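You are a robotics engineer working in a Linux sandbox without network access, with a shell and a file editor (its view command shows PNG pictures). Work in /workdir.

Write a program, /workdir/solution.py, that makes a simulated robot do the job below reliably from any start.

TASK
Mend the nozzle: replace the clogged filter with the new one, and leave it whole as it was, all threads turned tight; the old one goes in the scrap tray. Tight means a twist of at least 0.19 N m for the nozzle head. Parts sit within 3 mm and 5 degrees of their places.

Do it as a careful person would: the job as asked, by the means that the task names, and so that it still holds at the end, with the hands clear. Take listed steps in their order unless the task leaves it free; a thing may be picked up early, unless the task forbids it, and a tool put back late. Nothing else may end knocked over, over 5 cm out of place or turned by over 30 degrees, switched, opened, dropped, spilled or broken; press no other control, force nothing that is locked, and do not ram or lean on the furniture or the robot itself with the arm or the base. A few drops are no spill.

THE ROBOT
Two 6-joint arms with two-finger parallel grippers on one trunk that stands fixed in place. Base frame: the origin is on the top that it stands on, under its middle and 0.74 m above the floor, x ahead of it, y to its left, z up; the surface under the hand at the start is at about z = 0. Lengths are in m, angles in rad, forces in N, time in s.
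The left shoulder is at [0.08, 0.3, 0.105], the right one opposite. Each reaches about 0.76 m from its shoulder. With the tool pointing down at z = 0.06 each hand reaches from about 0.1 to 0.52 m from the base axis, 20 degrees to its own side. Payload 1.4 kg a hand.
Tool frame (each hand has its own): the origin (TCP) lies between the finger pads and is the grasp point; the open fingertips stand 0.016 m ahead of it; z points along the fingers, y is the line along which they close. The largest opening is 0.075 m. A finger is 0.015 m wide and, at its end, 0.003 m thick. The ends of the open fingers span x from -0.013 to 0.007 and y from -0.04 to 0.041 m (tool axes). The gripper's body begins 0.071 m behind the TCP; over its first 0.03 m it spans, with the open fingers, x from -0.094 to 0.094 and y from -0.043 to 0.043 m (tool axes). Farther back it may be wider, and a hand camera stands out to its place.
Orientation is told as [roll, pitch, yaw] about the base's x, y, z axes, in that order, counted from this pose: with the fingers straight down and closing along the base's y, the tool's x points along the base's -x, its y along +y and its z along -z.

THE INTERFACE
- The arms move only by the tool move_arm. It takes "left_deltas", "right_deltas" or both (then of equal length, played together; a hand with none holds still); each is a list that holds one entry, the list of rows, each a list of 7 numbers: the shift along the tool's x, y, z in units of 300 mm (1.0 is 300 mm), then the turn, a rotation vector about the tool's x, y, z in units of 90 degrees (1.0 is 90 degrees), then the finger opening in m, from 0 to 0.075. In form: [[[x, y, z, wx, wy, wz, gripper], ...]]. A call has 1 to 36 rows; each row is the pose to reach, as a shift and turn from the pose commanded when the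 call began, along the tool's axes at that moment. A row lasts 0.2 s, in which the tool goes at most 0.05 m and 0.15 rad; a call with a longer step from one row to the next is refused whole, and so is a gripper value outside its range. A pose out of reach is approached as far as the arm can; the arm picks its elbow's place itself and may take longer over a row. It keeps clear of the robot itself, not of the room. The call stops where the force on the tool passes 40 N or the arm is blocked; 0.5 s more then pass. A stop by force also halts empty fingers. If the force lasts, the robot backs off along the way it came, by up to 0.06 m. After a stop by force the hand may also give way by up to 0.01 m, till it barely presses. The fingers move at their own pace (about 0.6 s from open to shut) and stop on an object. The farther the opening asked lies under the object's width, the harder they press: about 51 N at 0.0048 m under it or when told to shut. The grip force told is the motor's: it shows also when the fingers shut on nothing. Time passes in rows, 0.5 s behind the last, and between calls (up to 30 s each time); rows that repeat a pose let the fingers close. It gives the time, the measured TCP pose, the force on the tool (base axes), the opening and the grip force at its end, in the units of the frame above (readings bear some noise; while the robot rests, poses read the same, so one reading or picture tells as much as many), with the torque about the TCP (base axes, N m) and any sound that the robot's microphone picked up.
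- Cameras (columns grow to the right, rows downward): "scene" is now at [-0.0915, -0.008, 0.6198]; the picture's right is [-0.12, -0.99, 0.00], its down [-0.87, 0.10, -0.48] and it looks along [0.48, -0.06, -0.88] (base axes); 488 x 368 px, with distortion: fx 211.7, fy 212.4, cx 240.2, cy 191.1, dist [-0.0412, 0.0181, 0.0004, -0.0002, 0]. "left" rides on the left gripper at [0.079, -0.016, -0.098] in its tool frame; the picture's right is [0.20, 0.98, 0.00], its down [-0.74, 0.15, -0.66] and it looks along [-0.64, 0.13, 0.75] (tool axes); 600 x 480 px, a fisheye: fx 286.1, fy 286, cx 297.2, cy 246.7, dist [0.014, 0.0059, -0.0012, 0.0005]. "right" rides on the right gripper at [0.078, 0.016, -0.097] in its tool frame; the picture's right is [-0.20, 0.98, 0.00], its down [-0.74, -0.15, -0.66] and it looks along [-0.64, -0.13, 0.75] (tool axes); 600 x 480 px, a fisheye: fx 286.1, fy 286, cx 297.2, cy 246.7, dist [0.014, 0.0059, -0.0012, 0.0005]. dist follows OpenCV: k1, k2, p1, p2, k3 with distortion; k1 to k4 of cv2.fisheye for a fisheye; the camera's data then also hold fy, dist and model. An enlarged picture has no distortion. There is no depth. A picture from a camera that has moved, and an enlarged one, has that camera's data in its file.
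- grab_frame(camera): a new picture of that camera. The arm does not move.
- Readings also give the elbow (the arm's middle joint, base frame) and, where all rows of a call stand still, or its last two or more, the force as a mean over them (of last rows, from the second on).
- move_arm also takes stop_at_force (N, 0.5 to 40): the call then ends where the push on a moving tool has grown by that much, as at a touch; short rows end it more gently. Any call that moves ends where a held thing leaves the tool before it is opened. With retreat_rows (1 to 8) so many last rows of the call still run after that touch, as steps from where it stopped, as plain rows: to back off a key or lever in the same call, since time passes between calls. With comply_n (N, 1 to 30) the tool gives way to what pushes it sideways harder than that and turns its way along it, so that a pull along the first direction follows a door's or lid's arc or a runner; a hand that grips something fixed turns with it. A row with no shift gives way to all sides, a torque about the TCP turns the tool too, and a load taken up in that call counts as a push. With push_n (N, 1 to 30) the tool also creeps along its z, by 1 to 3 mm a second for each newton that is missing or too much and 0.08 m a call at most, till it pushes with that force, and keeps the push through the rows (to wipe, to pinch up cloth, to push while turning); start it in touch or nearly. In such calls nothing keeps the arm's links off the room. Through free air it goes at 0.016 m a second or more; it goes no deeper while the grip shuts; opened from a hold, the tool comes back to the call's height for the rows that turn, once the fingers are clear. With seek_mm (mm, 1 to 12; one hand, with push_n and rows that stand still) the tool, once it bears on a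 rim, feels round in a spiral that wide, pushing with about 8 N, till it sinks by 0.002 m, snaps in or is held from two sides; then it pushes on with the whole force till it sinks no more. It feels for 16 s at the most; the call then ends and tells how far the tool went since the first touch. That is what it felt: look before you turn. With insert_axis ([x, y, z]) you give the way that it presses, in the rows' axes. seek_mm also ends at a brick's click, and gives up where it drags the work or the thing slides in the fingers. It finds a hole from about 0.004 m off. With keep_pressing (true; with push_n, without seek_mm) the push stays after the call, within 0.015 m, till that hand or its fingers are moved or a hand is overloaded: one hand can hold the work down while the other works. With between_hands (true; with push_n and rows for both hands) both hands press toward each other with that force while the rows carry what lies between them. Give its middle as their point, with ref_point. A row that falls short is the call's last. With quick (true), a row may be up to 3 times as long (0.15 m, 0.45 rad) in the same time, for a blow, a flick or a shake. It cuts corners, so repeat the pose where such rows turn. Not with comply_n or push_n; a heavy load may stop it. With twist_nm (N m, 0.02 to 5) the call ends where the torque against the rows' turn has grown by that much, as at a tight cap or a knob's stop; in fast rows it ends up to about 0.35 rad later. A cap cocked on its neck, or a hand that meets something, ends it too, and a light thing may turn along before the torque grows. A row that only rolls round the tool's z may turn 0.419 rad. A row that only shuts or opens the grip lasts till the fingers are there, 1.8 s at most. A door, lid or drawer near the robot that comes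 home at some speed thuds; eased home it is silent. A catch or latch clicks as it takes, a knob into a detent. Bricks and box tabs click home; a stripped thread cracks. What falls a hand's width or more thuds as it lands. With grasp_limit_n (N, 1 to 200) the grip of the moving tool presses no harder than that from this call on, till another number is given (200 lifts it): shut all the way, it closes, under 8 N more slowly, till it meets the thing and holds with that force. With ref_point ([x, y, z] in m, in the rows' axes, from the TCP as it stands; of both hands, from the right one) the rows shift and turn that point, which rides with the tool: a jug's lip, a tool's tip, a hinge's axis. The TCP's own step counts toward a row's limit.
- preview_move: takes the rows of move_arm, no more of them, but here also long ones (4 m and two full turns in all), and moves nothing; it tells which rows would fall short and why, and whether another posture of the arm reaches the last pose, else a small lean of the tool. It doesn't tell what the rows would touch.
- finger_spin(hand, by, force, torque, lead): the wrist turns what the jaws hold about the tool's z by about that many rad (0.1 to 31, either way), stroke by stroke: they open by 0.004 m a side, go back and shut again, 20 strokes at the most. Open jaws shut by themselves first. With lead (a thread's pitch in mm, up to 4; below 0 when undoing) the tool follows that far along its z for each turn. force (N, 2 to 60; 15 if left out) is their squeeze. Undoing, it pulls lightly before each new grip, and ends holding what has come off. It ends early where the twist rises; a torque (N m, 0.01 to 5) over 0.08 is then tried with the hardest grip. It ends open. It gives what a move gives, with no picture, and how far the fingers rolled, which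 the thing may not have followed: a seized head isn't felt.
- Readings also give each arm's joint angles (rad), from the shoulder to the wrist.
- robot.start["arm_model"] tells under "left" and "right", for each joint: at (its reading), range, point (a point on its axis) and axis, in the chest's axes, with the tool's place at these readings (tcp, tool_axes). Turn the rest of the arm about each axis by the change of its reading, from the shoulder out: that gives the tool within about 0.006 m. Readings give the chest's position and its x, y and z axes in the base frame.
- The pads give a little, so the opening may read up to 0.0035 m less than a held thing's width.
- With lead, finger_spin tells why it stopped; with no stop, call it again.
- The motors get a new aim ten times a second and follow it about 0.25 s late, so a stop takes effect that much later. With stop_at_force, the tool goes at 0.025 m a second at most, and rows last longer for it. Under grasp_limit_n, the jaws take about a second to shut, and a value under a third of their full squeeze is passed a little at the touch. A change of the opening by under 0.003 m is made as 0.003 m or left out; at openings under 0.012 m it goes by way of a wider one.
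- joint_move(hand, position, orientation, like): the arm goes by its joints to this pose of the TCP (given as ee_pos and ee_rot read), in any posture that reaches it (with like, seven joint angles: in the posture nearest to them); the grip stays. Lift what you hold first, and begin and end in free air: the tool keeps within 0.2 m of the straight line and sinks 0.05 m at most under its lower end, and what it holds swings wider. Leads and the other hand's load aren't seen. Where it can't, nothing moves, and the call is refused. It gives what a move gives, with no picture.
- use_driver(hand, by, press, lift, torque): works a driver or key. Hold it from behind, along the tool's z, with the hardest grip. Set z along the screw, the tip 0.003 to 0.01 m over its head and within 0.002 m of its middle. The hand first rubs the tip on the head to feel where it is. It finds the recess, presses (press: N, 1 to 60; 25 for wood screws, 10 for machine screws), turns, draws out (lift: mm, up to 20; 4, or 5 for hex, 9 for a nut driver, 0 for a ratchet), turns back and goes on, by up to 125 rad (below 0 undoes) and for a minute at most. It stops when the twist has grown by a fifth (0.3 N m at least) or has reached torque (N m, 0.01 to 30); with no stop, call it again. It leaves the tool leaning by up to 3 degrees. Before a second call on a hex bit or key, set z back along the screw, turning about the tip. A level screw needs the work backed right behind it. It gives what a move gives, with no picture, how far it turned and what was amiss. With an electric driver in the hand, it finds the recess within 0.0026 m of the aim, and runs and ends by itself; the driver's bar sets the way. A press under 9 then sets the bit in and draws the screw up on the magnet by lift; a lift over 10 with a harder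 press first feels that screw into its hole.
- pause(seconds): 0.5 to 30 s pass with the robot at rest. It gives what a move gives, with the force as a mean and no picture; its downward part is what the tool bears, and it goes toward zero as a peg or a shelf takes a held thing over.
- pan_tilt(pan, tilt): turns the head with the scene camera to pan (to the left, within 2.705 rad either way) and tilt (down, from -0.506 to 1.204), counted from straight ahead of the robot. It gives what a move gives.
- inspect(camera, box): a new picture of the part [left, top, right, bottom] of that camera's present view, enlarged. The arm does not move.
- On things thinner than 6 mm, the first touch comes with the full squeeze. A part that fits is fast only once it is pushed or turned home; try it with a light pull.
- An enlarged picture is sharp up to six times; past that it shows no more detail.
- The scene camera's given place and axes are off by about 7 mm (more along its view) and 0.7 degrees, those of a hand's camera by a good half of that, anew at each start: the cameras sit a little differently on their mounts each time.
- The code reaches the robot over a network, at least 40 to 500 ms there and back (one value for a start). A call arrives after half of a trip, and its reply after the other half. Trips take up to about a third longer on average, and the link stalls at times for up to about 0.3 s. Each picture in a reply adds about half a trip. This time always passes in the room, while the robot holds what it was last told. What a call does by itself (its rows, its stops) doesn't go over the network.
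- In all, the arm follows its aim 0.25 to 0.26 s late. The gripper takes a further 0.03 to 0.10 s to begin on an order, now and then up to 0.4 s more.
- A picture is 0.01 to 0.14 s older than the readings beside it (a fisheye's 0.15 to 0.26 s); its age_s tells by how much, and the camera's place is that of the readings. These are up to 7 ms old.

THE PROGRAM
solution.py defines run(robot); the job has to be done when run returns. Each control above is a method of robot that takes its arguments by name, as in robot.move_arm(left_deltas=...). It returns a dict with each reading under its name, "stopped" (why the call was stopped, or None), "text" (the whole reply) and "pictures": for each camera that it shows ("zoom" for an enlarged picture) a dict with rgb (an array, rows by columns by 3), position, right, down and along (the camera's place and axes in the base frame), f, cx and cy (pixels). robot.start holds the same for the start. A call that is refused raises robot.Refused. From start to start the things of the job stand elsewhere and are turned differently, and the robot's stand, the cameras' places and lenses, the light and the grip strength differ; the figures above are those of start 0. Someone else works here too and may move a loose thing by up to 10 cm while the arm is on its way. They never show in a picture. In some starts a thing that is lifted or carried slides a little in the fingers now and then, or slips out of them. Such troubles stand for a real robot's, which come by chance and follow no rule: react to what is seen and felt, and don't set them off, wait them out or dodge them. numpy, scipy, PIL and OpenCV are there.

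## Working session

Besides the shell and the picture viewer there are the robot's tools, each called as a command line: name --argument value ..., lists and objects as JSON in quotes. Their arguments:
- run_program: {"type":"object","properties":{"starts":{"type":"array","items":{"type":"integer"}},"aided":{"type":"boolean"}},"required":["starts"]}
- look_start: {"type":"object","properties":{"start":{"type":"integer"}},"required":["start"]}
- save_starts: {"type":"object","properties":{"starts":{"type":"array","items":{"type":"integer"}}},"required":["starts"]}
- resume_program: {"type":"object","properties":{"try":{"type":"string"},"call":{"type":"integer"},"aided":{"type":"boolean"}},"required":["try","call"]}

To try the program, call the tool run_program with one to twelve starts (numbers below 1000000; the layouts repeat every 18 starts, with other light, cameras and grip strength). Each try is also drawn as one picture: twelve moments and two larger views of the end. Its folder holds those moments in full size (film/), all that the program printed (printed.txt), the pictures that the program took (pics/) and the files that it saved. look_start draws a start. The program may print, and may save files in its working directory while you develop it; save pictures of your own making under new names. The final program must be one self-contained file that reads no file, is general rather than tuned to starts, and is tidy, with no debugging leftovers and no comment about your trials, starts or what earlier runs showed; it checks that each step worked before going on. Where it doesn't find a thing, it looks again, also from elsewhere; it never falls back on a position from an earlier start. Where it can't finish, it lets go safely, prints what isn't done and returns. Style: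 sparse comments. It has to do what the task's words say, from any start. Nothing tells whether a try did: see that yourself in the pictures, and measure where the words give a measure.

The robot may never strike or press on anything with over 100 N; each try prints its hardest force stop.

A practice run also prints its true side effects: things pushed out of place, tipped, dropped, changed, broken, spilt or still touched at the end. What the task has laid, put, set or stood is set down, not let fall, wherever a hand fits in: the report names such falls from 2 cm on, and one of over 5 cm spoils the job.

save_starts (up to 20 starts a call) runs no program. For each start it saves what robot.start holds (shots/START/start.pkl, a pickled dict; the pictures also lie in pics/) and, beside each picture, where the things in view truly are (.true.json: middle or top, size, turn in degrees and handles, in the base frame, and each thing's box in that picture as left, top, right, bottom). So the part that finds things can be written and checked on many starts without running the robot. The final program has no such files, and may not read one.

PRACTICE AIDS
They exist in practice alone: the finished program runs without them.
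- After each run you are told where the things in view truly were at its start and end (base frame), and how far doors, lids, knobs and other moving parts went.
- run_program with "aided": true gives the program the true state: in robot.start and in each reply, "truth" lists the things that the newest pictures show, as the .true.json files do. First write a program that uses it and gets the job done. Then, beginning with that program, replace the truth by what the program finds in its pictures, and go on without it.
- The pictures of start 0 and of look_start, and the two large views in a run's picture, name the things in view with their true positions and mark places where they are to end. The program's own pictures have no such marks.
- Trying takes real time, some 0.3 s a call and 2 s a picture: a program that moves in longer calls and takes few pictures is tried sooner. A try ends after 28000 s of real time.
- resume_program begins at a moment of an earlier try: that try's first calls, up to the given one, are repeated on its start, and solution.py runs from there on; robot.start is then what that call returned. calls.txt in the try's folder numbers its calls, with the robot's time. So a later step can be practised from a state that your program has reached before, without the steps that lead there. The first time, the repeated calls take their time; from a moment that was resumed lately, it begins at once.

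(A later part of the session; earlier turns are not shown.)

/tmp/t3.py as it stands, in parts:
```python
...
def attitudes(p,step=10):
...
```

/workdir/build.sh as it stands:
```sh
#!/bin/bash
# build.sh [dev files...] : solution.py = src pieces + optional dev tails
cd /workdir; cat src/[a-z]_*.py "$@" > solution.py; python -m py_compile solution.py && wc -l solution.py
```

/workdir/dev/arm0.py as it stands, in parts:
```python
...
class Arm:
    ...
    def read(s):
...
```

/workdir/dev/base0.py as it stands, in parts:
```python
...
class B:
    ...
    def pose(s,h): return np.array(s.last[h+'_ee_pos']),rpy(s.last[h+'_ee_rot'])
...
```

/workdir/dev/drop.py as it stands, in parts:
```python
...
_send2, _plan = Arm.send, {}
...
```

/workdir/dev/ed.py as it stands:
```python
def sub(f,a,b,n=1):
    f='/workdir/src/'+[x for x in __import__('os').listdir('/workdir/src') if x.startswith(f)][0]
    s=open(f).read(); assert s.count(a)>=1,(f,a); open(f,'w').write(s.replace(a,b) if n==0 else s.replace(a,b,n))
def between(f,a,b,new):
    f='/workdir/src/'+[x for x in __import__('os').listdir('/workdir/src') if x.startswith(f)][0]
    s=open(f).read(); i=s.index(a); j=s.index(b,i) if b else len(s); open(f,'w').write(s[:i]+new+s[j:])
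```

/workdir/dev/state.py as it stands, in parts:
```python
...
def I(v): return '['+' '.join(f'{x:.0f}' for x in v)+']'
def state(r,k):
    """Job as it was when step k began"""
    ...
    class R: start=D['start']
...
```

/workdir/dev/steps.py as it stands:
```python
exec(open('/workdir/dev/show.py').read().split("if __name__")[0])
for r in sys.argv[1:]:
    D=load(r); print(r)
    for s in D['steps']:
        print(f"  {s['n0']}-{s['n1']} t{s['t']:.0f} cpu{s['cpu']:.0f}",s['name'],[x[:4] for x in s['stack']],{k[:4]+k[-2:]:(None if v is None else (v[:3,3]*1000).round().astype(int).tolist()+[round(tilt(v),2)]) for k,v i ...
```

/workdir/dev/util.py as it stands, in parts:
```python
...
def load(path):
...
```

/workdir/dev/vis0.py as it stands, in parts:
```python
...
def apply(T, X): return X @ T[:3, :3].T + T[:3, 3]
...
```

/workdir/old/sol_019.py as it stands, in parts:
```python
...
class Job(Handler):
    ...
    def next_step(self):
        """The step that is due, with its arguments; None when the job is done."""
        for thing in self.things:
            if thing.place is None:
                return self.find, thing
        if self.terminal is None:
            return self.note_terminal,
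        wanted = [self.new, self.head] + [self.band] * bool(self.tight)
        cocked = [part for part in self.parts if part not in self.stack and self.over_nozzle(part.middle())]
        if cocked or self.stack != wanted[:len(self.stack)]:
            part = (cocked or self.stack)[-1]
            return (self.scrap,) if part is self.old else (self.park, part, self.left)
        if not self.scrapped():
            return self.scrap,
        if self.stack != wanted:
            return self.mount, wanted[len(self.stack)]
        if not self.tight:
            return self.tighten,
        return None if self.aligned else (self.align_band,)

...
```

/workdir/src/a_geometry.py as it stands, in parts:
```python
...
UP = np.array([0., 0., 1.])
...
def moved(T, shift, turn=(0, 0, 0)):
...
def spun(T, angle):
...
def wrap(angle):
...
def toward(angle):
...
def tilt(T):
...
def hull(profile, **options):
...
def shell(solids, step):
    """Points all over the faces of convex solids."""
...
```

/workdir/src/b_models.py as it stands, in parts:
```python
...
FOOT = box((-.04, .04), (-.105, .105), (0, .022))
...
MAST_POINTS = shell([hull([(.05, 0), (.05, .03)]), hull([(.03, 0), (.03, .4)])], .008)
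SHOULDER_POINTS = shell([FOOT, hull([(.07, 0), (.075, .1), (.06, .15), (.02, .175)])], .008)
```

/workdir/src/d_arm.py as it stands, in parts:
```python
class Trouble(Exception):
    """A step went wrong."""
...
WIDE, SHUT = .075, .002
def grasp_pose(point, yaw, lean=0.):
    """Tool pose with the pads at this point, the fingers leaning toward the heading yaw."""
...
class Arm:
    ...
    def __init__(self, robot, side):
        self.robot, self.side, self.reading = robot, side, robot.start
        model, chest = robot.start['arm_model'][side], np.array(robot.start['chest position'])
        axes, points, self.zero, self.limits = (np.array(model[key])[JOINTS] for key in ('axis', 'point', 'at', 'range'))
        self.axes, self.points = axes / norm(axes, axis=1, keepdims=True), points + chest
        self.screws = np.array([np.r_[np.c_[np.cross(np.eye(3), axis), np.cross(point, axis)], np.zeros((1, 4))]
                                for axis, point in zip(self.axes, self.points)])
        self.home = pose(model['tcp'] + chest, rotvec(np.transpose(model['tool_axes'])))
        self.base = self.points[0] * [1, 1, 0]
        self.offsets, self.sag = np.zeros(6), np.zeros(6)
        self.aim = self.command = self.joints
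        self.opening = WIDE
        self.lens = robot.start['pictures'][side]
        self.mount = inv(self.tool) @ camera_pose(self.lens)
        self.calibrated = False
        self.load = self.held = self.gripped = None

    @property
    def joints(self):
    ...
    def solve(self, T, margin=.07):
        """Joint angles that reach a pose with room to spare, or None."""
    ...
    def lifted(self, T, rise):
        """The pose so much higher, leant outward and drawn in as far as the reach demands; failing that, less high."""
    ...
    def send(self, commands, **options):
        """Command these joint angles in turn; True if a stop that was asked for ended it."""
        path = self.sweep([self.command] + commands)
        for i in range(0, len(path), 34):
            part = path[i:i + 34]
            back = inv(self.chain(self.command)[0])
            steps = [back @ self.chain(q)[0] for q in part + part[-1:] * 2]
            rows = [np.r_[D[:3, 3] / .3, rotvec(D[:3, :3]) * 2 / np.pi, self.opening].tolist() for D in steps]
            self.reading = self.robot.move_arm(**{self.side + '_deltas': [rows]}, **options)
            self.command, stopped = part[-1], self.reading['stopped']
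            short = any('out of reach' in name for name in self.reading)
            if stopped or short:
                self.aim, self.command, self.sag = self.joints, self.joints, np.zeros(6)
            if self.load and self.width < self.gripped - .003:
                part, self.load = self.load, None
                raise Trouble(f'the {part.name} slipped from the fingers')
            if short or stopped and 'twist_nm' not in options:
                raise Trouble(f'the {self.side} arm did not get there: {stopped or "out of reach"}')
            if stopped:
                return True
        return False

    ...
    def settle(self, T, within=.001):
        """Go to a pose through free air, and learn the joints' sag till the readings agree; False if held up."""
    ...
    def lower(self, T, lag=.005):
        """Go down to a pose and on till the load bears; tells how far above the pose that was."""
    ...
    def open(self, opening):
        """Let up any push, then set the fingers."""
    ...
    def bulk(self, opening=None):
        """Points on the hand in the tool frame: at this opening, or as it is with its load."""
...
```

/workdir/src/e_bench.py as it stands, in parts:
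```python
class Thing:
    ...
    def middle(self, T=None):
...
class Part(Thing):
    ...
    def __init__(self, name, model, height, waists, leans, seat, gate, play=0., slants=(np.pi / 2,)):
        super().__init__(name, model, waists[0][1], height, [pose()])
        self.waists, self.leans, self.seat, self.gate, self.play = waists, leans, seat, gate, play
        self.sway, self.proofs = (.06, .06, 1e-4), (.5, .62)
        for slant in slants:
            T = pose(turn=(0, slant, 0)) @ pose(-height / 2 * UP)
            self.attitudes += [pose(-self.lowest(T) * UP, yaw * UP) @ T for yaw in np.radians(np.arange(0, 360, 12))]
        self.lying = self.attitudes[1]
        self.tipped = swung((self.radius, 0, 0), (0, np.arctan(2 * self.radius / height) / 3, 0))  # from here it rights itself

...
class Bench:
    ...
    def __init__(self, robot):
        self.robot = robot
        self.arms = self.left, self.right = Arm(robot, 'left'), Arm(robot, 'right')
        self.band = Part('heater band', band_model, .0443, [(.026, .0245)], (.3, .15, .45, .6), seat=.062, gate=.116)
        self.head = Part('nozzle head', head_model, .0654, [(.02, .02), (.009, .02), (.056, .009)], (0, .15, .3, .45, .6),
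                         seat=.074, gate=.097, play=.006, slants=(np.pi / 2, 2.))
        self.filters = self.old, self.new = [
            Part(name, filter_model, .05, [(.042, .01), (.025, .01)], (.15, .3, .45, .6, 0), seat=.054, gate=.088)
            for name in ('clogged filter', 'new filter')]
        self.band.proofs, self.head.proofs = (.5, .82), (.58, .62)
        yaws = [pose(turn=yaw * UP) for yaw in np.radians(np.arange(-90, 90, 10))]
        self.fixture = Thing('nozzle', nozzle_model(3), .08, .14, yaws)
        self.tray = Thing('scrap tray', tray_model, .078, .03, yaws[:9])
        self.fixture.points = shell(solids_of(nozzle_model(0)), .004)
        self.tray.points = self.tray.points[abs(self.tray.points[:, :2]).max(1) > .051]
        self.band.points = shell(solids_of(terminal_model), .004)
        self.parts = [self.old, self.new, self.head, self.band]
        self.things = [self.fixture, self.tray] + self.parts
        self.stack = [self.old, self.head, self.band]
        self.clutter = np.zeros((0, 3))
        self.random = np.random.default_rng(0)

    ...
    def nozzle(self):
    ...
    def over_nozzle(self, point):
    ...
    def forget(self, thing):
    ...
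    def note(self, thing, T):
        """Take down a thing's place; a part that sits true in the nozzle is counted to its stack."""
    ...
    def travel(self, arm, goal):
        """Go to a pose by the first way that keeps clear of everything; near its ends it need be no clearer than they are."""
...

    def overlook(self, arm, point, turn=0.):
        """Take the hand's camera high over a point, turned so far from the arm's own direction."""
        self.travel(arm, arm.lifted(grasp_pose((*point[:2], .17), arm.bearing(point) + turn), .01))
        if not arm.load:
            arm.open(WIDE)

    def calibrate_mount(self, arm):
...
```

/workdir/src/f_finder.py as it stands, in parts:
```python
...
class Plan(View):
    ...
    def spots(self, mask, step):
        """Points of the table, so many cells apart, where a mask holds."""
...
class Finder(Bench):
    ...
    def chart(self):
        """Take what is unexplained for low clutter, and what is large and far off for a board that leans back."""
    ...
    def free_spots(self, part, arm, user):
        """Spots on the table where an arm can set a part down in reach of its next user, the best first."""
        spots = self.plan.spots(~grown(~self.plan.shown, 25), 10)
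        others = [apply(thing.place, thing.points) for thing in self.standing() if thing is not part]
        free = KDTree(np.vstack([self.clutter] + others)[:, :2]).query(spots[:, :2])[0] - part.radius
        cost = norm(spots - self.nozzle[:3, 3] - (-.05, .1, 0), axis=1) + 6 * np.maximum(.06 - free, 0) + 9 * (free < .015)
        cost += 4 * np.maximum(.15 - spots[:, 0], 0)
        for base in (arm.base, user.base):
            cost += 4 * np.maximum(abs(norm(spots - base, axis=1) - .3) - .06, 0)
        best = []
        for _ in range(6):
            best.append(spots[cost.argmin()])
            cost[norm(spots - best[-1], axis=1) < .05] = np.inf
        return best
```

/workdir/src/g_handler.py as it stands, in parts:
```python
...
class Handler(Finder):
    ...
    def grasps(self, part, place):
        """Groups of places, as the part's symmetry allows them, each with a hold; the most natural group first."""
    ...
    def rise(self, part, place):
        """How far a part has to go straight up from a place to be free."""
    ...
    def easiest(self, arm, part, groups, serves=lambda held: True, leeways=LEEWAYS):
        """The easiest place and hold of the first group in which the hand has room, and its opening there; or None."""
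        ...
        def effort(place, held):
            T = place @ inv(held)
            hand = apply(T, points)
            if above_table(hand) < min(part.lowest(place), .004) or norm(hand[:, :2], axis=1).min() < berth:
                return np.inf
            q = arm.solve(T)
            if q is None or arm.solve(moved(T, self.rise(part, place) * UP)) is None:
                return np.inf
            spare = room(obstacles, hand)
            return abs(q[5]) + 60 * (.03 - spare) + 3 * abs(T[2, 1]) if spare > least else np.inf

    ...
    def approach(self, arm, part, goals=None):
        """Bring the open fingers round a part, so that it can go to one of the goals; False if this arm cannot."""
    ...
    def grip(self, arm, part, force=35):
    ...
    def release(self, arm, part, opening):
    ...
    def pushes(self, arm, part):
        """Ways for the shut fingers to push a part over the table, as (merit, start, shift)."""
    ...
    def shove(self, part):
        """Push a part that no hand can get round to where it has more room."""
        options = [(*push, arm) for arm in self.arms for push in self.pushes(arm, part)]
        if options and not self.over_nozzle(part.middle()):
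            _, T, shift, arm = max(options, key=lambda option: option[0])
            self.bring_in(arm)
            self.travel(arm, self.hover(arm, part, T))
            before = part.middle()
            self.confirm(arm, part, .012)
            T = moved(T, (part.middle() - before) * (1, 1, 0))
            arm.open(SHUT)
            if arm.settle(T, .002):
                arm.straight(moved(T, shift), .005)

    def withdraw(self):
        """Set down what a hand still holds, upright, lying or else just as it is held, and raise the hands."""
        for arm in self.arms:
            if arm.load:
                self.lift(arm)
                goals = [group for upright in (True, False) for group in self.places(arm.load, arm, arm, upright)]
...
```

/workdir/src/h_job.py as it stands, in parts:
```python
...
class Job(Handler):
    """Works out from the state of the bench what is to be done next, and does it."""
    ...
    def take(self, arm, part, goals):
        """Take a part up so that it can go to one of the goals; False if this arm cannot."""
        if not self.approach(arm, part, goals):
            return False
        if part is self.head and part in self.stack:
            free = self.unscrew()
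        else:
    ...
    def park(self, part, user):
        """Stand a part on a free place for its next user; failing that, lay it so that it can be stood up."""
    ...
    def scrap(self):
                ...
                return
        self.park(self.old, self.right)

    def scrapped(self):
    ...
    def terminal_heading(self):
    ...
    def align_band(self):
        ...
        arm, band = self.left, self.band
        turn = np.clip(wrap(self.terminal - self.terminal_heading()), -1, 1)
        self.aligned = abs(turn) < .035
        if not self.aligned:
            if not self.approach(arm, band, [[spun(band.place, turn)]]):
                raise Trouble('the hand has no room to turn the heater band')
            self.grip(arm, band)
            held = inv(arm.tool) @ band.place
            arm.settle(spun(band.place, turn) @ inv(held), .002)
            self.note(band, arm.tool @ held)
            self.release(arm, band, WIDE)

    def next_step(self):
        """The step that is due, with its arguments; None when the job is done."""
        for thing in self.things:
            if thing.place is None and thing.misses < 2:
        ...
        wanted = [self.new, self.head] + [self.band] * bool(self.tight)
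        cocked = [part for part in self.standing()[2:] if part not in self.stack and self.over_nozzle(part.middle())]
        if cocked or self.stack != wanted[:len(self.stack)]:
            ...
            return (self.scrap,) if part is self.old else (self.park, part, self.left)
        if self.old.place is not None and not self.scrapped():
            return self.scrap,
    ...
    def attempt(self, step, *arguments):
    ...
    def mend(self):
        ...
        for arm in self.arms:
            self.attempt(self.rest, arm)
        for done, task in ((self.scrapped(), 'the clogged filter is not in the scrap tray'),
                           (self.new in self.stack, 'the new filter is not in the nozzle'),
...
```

View /workdir/m1.png

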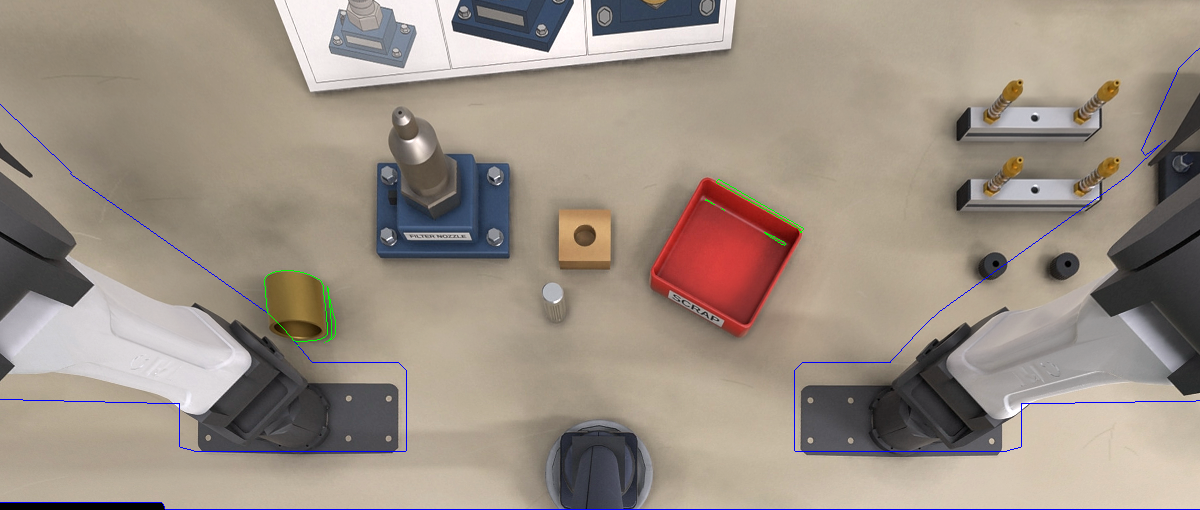

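```bash
cd /workdir; cat > /tmp/e7.py <<'E'
exec(open('/workdir/dev/ed.py').read())
between('e',"    def overlook(self","        if not arm.load:\n            arm.open(WIDE)",'''    def overlook(self, arm, point, turn=0.):
        """Take the hand's camera high over a point, turned so far from the arm's own direction."""
        bearing = arm.bearing(point)
        spot = arm.base + max(norm((point - arm.base)[:2]), .19) * toward(bearing)
        self.travel(arm, arm.lifted(grasp_pose(spot + .17 * UP, bearing + turn), .01))
''')
sub('d',"""        self.load = self.held = self.gripped = None
""","""        self.load = self.held = self.gripped = None
        self.shunned = []  # joint angles that it failed to get to
""")
sub('d',"""            if stopped or short:
                self.aim,""","""            if stopped or short:
                self.shunned += [self.aim] * short
                self.aim,""")
sub('d',"""                part, self.load = self.load, None
""","""                part, self.load = self.load, None
                part.fallen = True
""")
sub('e',"""        self.lying = self.attitudes[1]
""","""        self.lying, self.fallen = self.attitudes[1], False
""")
sub('g',"""            if q is None or arm.solve(moved(T, self.rise(part, place) * UP)) is None:
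                return np.inf
""","""            if q is None or arm.solve(moved(T, self.rise(part, place) * UP)) is None or any(norm(q - r) < .3 for r in arm.shunned):
                return np.inf
""")
sub('b',"shell([FOOT, hull([(.07, 0), (.075, .1), (.06, .15), (.02, .175)])], .008)","shell([FOOT * (1.15, 1.08, 1.3), hull([(.055, 0), (.075, .1), (.06, .15), (.02, .175)])], .008)")
between('h',"        turn = np.clip(wrap(self.terminal","    def next_step",'''        turn = np.clip(wrap(self.terminal - self.terminal_heading()), -1, 1)
        self.aligned = abs(turn) < .035
        if not self.aligned:
            while not self.approach(arm, band, [[spun(band.place, turn)]]):
                turn /= 2
                if abs(turn) < .03:
                    raise Trouble('the hand has no room to turn the heater band')
            self.grip(arm, band)
            held = inv(arm.tool) @ band.place
            arm.settle(spun(band.place, turn) @ inv(held), .002)
            self.note(band, arm.tool @ held)
            self.release(arm, band, WIDE)

''')
sub('h',"""        if not self.approach(arm, part, goals):
            return False
""","""        part.fallen = False
        if not self.approach(arm, part, goals):
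            return False
""")
sub('h',"""        self.park(self.old, self.right)
""","""        if not self.scrapped():
            self.park(self.old, self.right)
""")
sub('h',"if part not in self.stack and self.over_nozzle(part.middle())]","if (part.fallen or part not in self.stack) and self.over_nozzle(part.middle())]")
sub('h',"if self.old.place is not None and not self.scrapped():","if self.old.place is not None and (self.old.fallen or not self.scrapped()):")
sub('h',"cocked","stray",0)
E
python /tmp/e7.py; ./build.sh; cat > /tmp/v.py <<'E'
exec(open('/workdir/dev/state.py').read())
D,J=state('027_start59',8); rng=np.random.default_rng(int(sys.argv[1])); t0=time.time(); J.band.place=pose((.3,.33,0))
J.chart(); J.clutter=J.clutter[norm(J.clutter[:,:2]-(.16,.29),axis=1)>.08]
while time.time()-t0<270:
    part=[J.band,J.head,J.new][rng.integers(3)]; old=part.place; b=rng.uniform(-1.7,.5); r=rng.uniform(.07,.15)
    T=pose(J.left.base+r*toward(b))@part.attitudes[rng.integers(1,len(part.attitudes)) if rng.random()<.75 else 0]
    P=apply(T,part.points)-J.left.base
    if (abs(P[:,:2])<(.037,.102)).all(1).any() or norm(P[:,:2],axis=1).min()<.05: continue
    part.place=T; o=None; t=time.time(); st=J.stack; J.stack=[p for p in st if p is not part]
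    for arm in J.arms:
        c=J.easiest(arm,part,J.grasps(part,part.place))
        if c and not o: o=arm.side+I((c[0]@inv(c[1]))[:3,2]*100)
    n=0 if o else sum(1 for p in J.pushes(J.left,part))
    print(part.name[-4:],'r%.0f b%.1f'%(r*1e3,b),'tilt%.1f'%tilt(T),o,n,'%.0fs'%(time.time()-t),end=' | '); part.place=old; J.stack=st
E
for i in 1 2; do OMP_NUM_THREADS=1 python /tmp/v.py $i > /tmp/o$i & done; wait; cat /tmp/o1 /tmp/o2 | tr '|' '\n' | sort -k2,2V | awk '{printf "%s |",$0}' | cut -c1-4500
```

```text
1573 solution.py
  | lter r77 b-0.3 tilt1.6 left[-54 -24 -81] 0 16s  | band r79 b0.1 tilt0.0 None 0 14s  | lter r82 b-0.5 tilt0.0 None 0 18s  | lter r82 b0.4 tilt1.6 left[0 0 -100] 0 13s  |head r82 b0.4 tilt0.0 None 0 20s  | head r85 b-0.1 tilt2.0 None 0 12s  | band r86 b-0.2 tilt1.6 left[-17 35 -92] 0 15s  | lter r91 b-0.4 tilt0.0 left[0 -0 -100] 0 14s  | lter r94 b-0.7 tilt1.6 None 0 18s  | lter r95 b-0.6 tilt1.6 None 0 24s  | head r96 b-0.5 tilt0.0 None 0 16s  | head r100 b-0.3 tilt1.6 left[-49 -20 -85] 0 8s  | lter r101 b-0.2 tilt1.6 left[-55 12 -82] 0 7s  | lter r104 b-0.2 tilt1.6 left[-26 19 -95] 0 14s  | head r106 b-0.9 tilt0.0 None 2 18s  | band r111 b-0.3 tilt0.0 None 16 12s  | head r115 b-0.3 tilt1.6 left[-36 12 -93] 0 7s  | head r117 b-0.6 tilt0.0 left[10 -11 -99] 0 11s  | head r117 b0.4 tilt0.0 left[0 -0 -100] 0 11s  | lter r117 b-0.8 tilt1.6 left[32 -7 -95] 0 11s  | band r119 b0.3 tilt0.0 None 48 21s  | lter r121 b-0.9 tilt1.6 left[-17 30 -94] 0 7s  | band r123 b-0.8 tilt1.6 left[23 -26 -94] 0 11s  | lter r123 b-0.7 tilt0.0 left[-0 -15 -99] 0 10s  | band r125 b-1.0 tilt1.6 left[-9 38 -92] 0 14s  | head r125 b-0.6 tilt2.0 left[-23 11 -97] 0 4s  | head r125 b-1.2 tilt1.6 left[17 -10 -98] 0 9s  | lter r126 b-0.0 tilt1.6 left[-6 -62 -78] 0 6s  | head r127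 b-0.5 tilt2.0 left[4 41 -91] 0 3s  | band r128 b0.1 tilt1.6 left[-64 -28 -72] 0 10s  | head r130 b-0.6 tilt2.0 left[-42 0 -91] 0 5s  | lter r130 b-1.1 tilt1.6 left[17 54 -82] 0 7s  | lter r132 b-0.5 tilt1.6 left[-19 -59 -78] 0 6s  | band r133 b-0.6 tilt1.6 left[-32 -29 -90] 0 12s  | band r133 b0.0 tilt0.0 left[29 -6 -96] 0 5s  | head r133 b-0.2 tilt2.0 left[-8 19 -98] 0 3s  | lter r133 b-0.5 tilt1.6 left[-0 -0 -100] 0 10s  | band r134 b0.2 tilt1.6 left[7 -69 -72] 0 7s  | lter r135 b-1.0 tilt1.6 left[-15 36 -92] 0 5s  | lter r136 b-1.6 tilt1.6 left[-28 27 -92] 0 4s  | lter r136 b0.3 tilt0.0 left[5 -14 -99] 0 11s  | head r138 b-1.1 tilt1.6 left[-11 33 -94] 0 5s  | lter r138 b-0.2 tilt1.6 left[-39 -3 -92] 0 9s  | head r139 b-0.8 tilt2.0 left[3 -9 -100] 0 4s  | lter r140 b0.2 tilt1.6 left[-0 -0 -100] 0 11s  | band r141 b-0.6 tilt0.0 left[29 -6 -96] 0 5s  | lter r142 b-0.7 tilt0.0 left[14 6 -99] 0 2s  | lter r143 b-0.4 tilt1.6 left[-38 -22 -90] 0 13s  | lter r143 b-0.4 tilt1.6 left[11 33 -94] 0 6s  | band r144 b-1.0 tilt0.0 left[15 0 -99] 0 5s  | head r144 b-1.0 tilt2.0 left[-11 41 -91] 0 3s  | head r145 b-0.6 tilt0.0 left[0 0 -100] 0 5s  | band r147 b0.3 tilt1.6 left[7 -69 -72] 0 10s  | head r147 b0.5 tilt1.6 left[-37 -11 -92] 0 8s  | lter r147 b-0.4 tilt1.6 left[-0 -0 -100] 0 7s  | band r148 b-0.8 tilt1.6 left[-0 -0 -100] 0 6s  | lter r149 b-1.3 tilt0.0 left[-11 -10 -99] 0 2s  |
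```

```bash
cd /workdir; for r in 52 56 58; do python dev/steps.py 027_start$r | grep -v "rest" | sed "s/np.float64//g;s/'cloger': [^}]*, 'new er'//;s/'nozzle': [^}]*, 'nozzad'//;s/cpu[0-9]* //;s/\[[^0-9]*\] //" | tail -n +8 | cut -c1-80 | tr -s ' \n' ' '; echo; done; OMP_NUM_THREADS=1 python dev/pics.py 6 250 027_start52:212-232 027_start56:225-246 027_start58:326-345
```

```text
 140-176 t474 scrap {} -0.006 176-192 t502 mount new filter {: [75, -32, 5, (0.02)]} -0.006 192-195 t506 withdraw {} -0.006 195-215 t537 find new filter {: None} -0.006 215-229 t594 mount new filter {: [135, 64, 10, (1.56)]} -0.006 229-232 t598 withdraw {} -0.006 232-252 t627 find new filter {: None} -0.006 252-278 t683 mount new filter {: [101, 42, 10, (1.56)]} -0.006 278-327 t748 mount new filter {: [137, 62, -2, (0.02)]} -0.006 327-333 t772 mount nozzle head {: [297, 318, -1, (0.03)]} -0.006 333-333 t772 withdraw {} -0.006 333-352 t817 find nozzle head {: None} -0.006 352-397 t892 mount nozzle head {: [255, 287, -1, (0.02)]} -0.006 397-426 t945 park nozzle head {: [253, 50, 82, (0.0)]} -0.006 426-470 t1006 mount nozzle head {: [308, 317, -1, (0.03)]} -0.006 470-574 t1250 tighten {} -0.006 574-642 t1345 mount heater band {'heatnd': [288, 206, -1, (0.01)]} -0.006 642-646 t1357 align_band {'heatnd': [253, 48, 63, (0.01)]} -0.006 
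 138-165 t458 scrap {} -0.006 165-180 t489 mount new filter {: [322, 32, 0, (0.0)]} -0.006 180-183 t495 withdraw {} -0.006 183-203 t528 find new filter {: None} -0.006 203-231 t609 mount new filter {: [365, -50, 1, (1.48)]} -0.006 231-241 t639 mount new filter {: [147, 52, 10, (1.58)]} -0.006 241-263 t704 withdraw {} -0.006 263-306 t763 mount new filter {: [159, 96, 2, (0.01)]} -0.006 306-318 t802 mount nozzle head {: [392, 209, 1, (0.01)]} -0.006 318-321 t808 withdraw {} -0.006 321-341 t854 find nozzle head {: None} -0.006 341-411 t970 mount nozzle head {: [377, 212, 0, (0.0)]} -0.006 411-498 t1205 tighten {} -0.006 498-551 t1286 mount heater band {'heatnd': [299, 259, -1, (0.01)]} -0.006 551-555 t1298 align_band {'heatnd': [272, 106, 62, (0.0)]} -0.006 
 66-86 t236 find heater band {'heatnd': None} -0.006 86-157 t441 park nozzle head {: [266, 56, 74, (0.0)]} -0.006 157-190 t501 scrap {} -0.006 190-230 t555 mount new filter {: [142, -123, 3, (0.01)]} -0.006 230-236 t579 mount nozzle head {: [139, 69, 3, (0.01)]} -0.006 236-236 t579 withdraw {} -0.006 236-255 t620 find nozzle head {: None} -0.006 255-272 t674 mount nozzle head {: [85, 96, 2, (0.01)]} -0.006 272-274 t677 withdraw {} -0.006 274-294 t716 find nozzle head {: None} -0.006 294-322 t806 mount nozzle head {: [92, 177, 20, (1.57)]} -0.006 322-339 t846 mount nozzle head {: [172, 49, 20, (1.58)]} -0.006 339-355 t881 withdraw {} -0.006 355-383 t930 mount nozzle head {: [146, 30, 20, (1.57)]} -0.006 383-429 t990 mount nozzle head {: [299, 361, 0, (0.02)]} -0.006 429-522 t1213 tighten {} -0.006 522-568 t1274 mount heater band {'heatnd': [287, 209, -1, (0.01)]} -0.006 568-572 t1289 align_band {'heatnd': [265, 56, 62, (0.01)]} -0.006 
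16
```

View /workdir/m1.png

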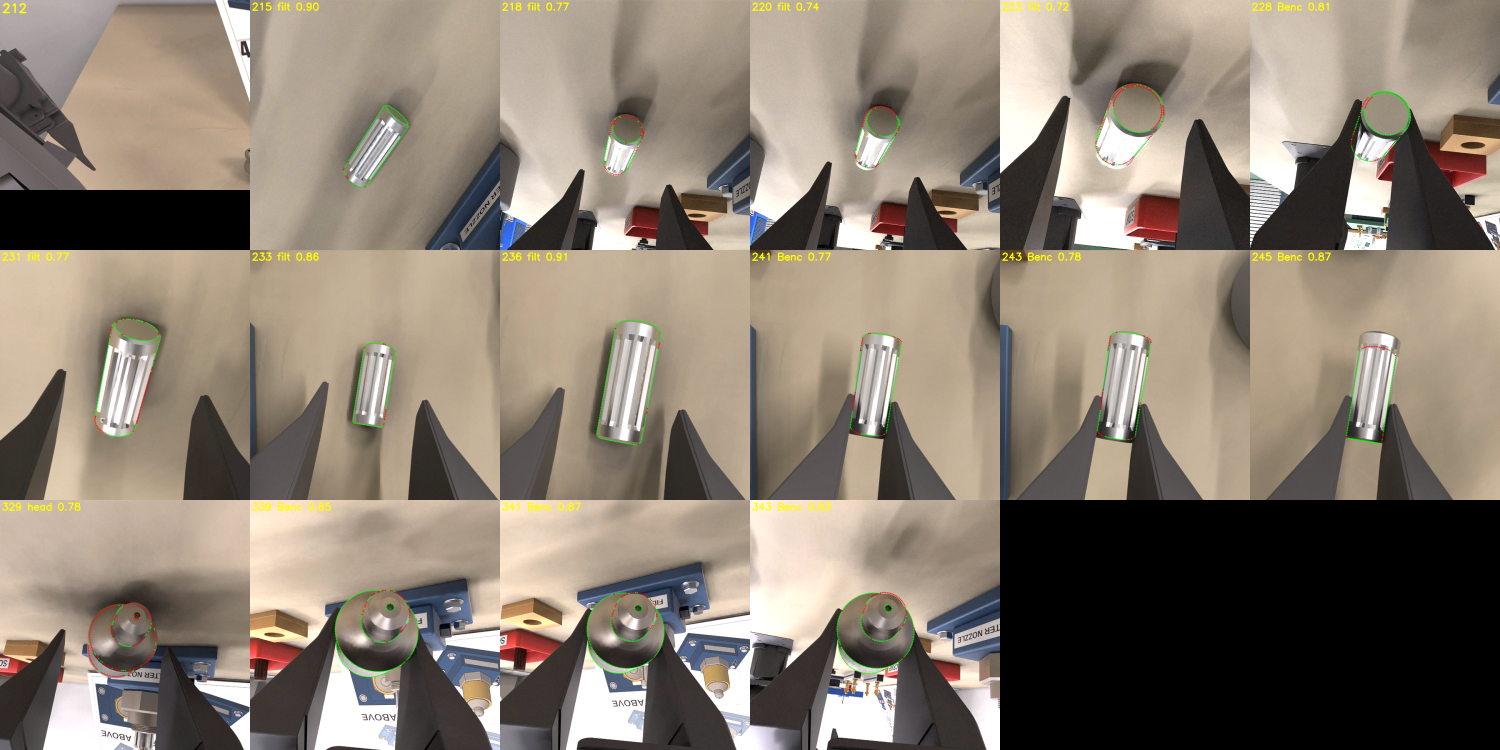

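```bash
cd /workdir; cat > /tmp/v.py <<'E'
exec(open('/workdir/dev/state.py').read())
import collections; R=collections.defaultdict(list)
for p in sorted(glob.glob('/workdir/runs/02[4-7]*/log.pkl')):
    D=pickle.load(open(p,'rb'))
    for e in D['log']:
        s=e.get('see')
        if s and 'release' in e['stack'] and s['ok'] and s['thing']!='scrap tray':
            L=inv(s['nozzle'])@s['T']; h={'heater band':.0443,'nozzle head':.0654}.get(s['thing'],.05); o=apply(L,h*UP)-h*UP
            if norm(o[:2])<.03: R[s['thing'],e['stack'][e['stack'].index('release')+1]].append('%.1f'%(o[2]*1e3)+('' if tilt(L)<1e-4 else '!%s xy%.1f t%.2f'%(p[-10:-8],norm(o[:2])*1e3,tilt(L)))+'/%d'%(100*max(s['proof'][-2:])))
for k in R: print(k,*R[k])
E
OMP_NUM_THREADS=1 python /tmp/v.py; cat dev/twist.py | head -20 | cut -c1-200; python dev/twist.py 027_start{48,49,51,52,53,54,55,56,57,58} 2>&1 | cut -c1-200 | tail -24
```

```text
('nozzle head', 'insert') 80.9/85 80.9/87 80.9/81 81.0/87 80.9/86 80.9/82 80.9!52 xy4.1 t0.02/86 81.1/85 80.9/83 80.8/81 81.2/80 81.0/85 81.0/79 81.2/84
('nozzle head', 'tighten') 74.8/81 74.7/85 74.4/80 74.8/80 74.8/81 74.6/81 74.8/81 75.0/83 74.2/80 75.1/80 74.4/80 74.9/81 74.9/82
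('heater band', 'insert') 62.3/62 62.2/65 62.3/63 62.2/62 62.2/63 62.2/60 62.2/65 62.3/63 62.2/58 62.2/62 62.4/62 62.3/63
('new filter', 'insert') 54.1/79 54.0/79 54.1/79 54.3/73 54.1/78 54.4/83 54.4/71 54.0/79 54.3/80 54.2/83 54.5/76 54.7/80
('heater band', 'align_band') 62.3/69
exec(open('/workdir/dev/show.py').read().split("if __name__")[0])
for r in sys.argv[1:]:
    D=load(r); o=[]
    for e in D['log']:
        if 'screw_in' in e['stack'] and 'regrip' not in e['stack']:
            rp=e['reply']; st=[k for k in rp if k.startswith('stopped in')]
            o.append(('|' if 'twist_nm' in e['args'] else '')+f"{rp['left_wrist_torque'][2]*100:.0f}"+(f"S{st[0].split()[3]}" if st else ''))
    print(r,' '.join(o))
027_start48 7 10 12 |12 7 9 7 |5 9 10 6 |8 9 12 8 |11 9 12 8 |7 6 10 4 |8 9 6 12 |7 7 6 -1 |37 50 51
027_start49 9 12 8 |8 11 11 9 |8 10 15 16 10 10 |10 10 9 8 |12 9 10 9 |12 11 11 7 |10 10 13 11 |9 14 7 10 |66 28 26 9 35 62
027_start51 11 5 10 |11 14 9 8 |10 10 14 12 |10 7 9 11 |9 9 12 14 |10 9 12 9 |12 12 7 9 |8 12 11 7 |-11S3 15 19 26 28 36 36 42 43
027_start52 6 10 9 |-11S4 9 11 10 |11 13 11 4 |-12S4 11 9 9 |-8S21 10 10 13 |2 10 9 7 |8 10 12 6 |9 9 9 13 |8 10 5 10 |5 14 6 10 |19 43 49
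027_start53 13 6 8 |10 11 12 9 |8 11 11 10 |5 6 10 12 |8 8 9 9 |-8S19 9 5 12 |-11S3 12 10 9 |9 8 14 10 |11 11 8 8 |62 39 29 23 10 41 67
027_start54 13 11 14 |-1S21 10 15 -1 |10 8 10 11 |-8S20 10 8 18 |11 12 9 5 |-14S25 13 11 11 |12 11 13 8 |10 12 11 14 |-8S20 12 9 11 |22 45 46
027_start55 10 9 11 |-11S5 10 10 7 |-6S23 8 6 11 |-4S6 13 12 9 |10 9 6 6 |-11S3 11 11 13 |10 12 7 9 |9 11 8 12 |11 8 13 10 |10 11 13 6 |19 31 30 29 28 29 32 44 39
027_start56 10 10 9 |11 14 9 14 |7 8 6 9 |5 15 14 14 7 |7 11 5 11 |10 10 14 9 |2 11 12 14 10 |-8S27 7 12 12 |29 51 59
027_start57 11 12 11 |10 10 7 11 |-4S4 14 8 6 |9 11 12 13 |-5S26 7 8 11 |10 11 10 9 |7 9 12 13 |-7S29 13 7 6 |-5S5 3 7 12 |-8S3 13 11 9 |26 35 38 35 55
027_start58 12 9 8 |-15S26 12 8 9 |-10S23 14 11 13 |-6S22 13 16 11 |-11S21 8 8 8 |9 7 12 10 |-12S20 7 12 9 |0S21 9 10 10 |8 8 13 8 |-24S23 36 41
```

```bash
cd /workdir; grep -c "fallen" src/*.py; grep -n "spots\[:, 0\]" src/f_finder.py
python - <<'E'
exec(open('/workdir/dev/ed.py').read())
sub('f',"cost += 4 * np.maximum(.15 - spots[:, 0], 0)","cost += 3 * np.maximum(.22 - spots[:, 0], 0)")
E
cat > /tmp/v.py <<'E'
exec(open('/workdir/dev/state.py').read())
for p in sorted(glob.glob('/workdir/runs/027*/log.pkl')):
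    r=p.split('/')[-2]; D,J=state(r,4); o=[]
    for part in (J.band,J.head):
        S=J.free_spots(part,J.left,J.left); part.place=pose(S[0]); o.append(' '.join(I(s[:2]*1e3) for s in S[:3]))
    print(r[-2:],I(J.nozzle[:2,3]*1e3),*o,sep=' ; ')
E
time OMP_NUM_THREADS=1 python /tmp/v.py
```

```text
src/a_geometry.py:0
src/b_models.py:0
src/c_vision.py:0
src/d_arm.py:1
src/e_bench.py:1
src/f_finder.py:1
src/g_handler.py:0
src/h_job.py:3
233:        cost += 4 * np.maximum(.15 - spots[:, 0], 0)
48 ; [308 113] ; [300 270] [350 280] [310 320] ; [410 240] [290 380] [410 300]
49 ; [321 108] ; [300 260] [350 270] [310 310] ; [290 370] [370 340] [410 240]
50 ; [318 111] ; [300 260] [350 270] [310 310] ; [410 240] [290 370] [370 340]
51 ; [312 207] ; [300 360] [280 410] [350 370] ; [410 330] [300 470] [370 440]
52 ; [257 51] ; [280 200] [300 250] [330 190] ; [310 300] [300 350] [280 400]
53 ; [314 104] ; [300 260] [350 270] [310 310] ; [410 240] [290 370] [400 310]
54 ; [310 114] ; [300 270] [300 330] [290 380] ; [290 380] [340 370] [390 380]
55 ; [317 106] ; [300 260] [350 270] [310 310] ; [290 370] [340 360] [390 370]
56 ; [271 107] ; [300 260] [350 250] [310 310] ; [290 370] [400 210] [340 360]
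57 ; [257 112] ; [300 270] [350 250] [310 320] ; [290 380] [340 370] [370 200]
58 ; [267 58] ; [290 210] [300 260] [290 370] ; [300 360] [300 300] [280 410]
59 ; [266 156] ; [300 310] [290 370] [340 360] ; [270 420] [330 410] [380 390]
real	0m31.806s
user	0m20.843s
sys	0m4.622s
```

```bash
cd /workdir; python - <<'E'
exec(open('/workdir/dev/ed.py').read())
sub('g',"""        options = [(*push, arm) for arm in self.arms for push in self.pushes(arm, part)]
        if options and not self.over_nozzle(part.middle()):
""","""        options = [(*push, arm) for arm in self.arms if not self.over_nozzle(part.middle()) for push in self.pushes(arm, part)]
        if options:
""")
sub('g',"""    def withdraw(self):""",'''    def let_go(self, arm):
        """Lower a load where it is till it bears, and open the fingers."""
        if arm.load:
            arm.lower(moved(arm.tool, -apply(arm.tool, arm.bulk())[:, 2].min() * UP))
            self.forget(arm.load)
            arm.open(WIDE)

    def withdraw(self):''')
sub('g',"            self.forget(arm.load)\n            arm.open(WIDE)\n","            arm.open(WIDE)\n")
sub('h',"""            self.attempt(self.rest, arm)
""","""            self.attempt(self.let_go, arm)
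            self.attempt(self.rest, arm)
""")
E
cat > dev/relay.py <<'E'


_tp = Job.tray_places
def _tpl(s, arm, *a):
    if 'relay' not in _plan: _plan['relay'] = int(s.robot.start['pictures']['left']['rgb'].sum()) % 5 < 2; print('RELAY' * _plan['relay'], end='')
    return [] if _plan['relay'] and arm is s.left else _tp(s, arm, *a)
Job.tray_places = _tpl
E
sed -i "s/_plan\['relay'\] = int(s.robot.start\['pictures'\]\['left'\]\['rgb'\].sum()) % 5 < 2/_plan['relay'] = bool(int(s.robot.start['pictures']['left']['rgb'].sum()) % 5 < 2)/" dev/relay.py; grep -n "def take" -A4 src/h_job.py; grep -n "not goals" src/g_handler.py | cut -c1-200
```

```text
71:    def take(self, arm, part, goals):
72-        """Take a part up so that it can go to one of the goals; False if this arm cannot."""
73-        part.fallen = False
74-        if not self.approach(arm, part, goals):
75-            return False
87:            choice = self.easiest(arm, part, self.grasps(part, part.place), lambda held: not goals or self.landing(arm, part, held, goals))
```

```bash
cd /workdir; sed -i "s/return \[\] if _plan/return [[]] if _plan/" dev/relay.py; ./build.sh dev/tail.py dev/drop.py dev/relay.py
```

```text
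1687 solution.py
```

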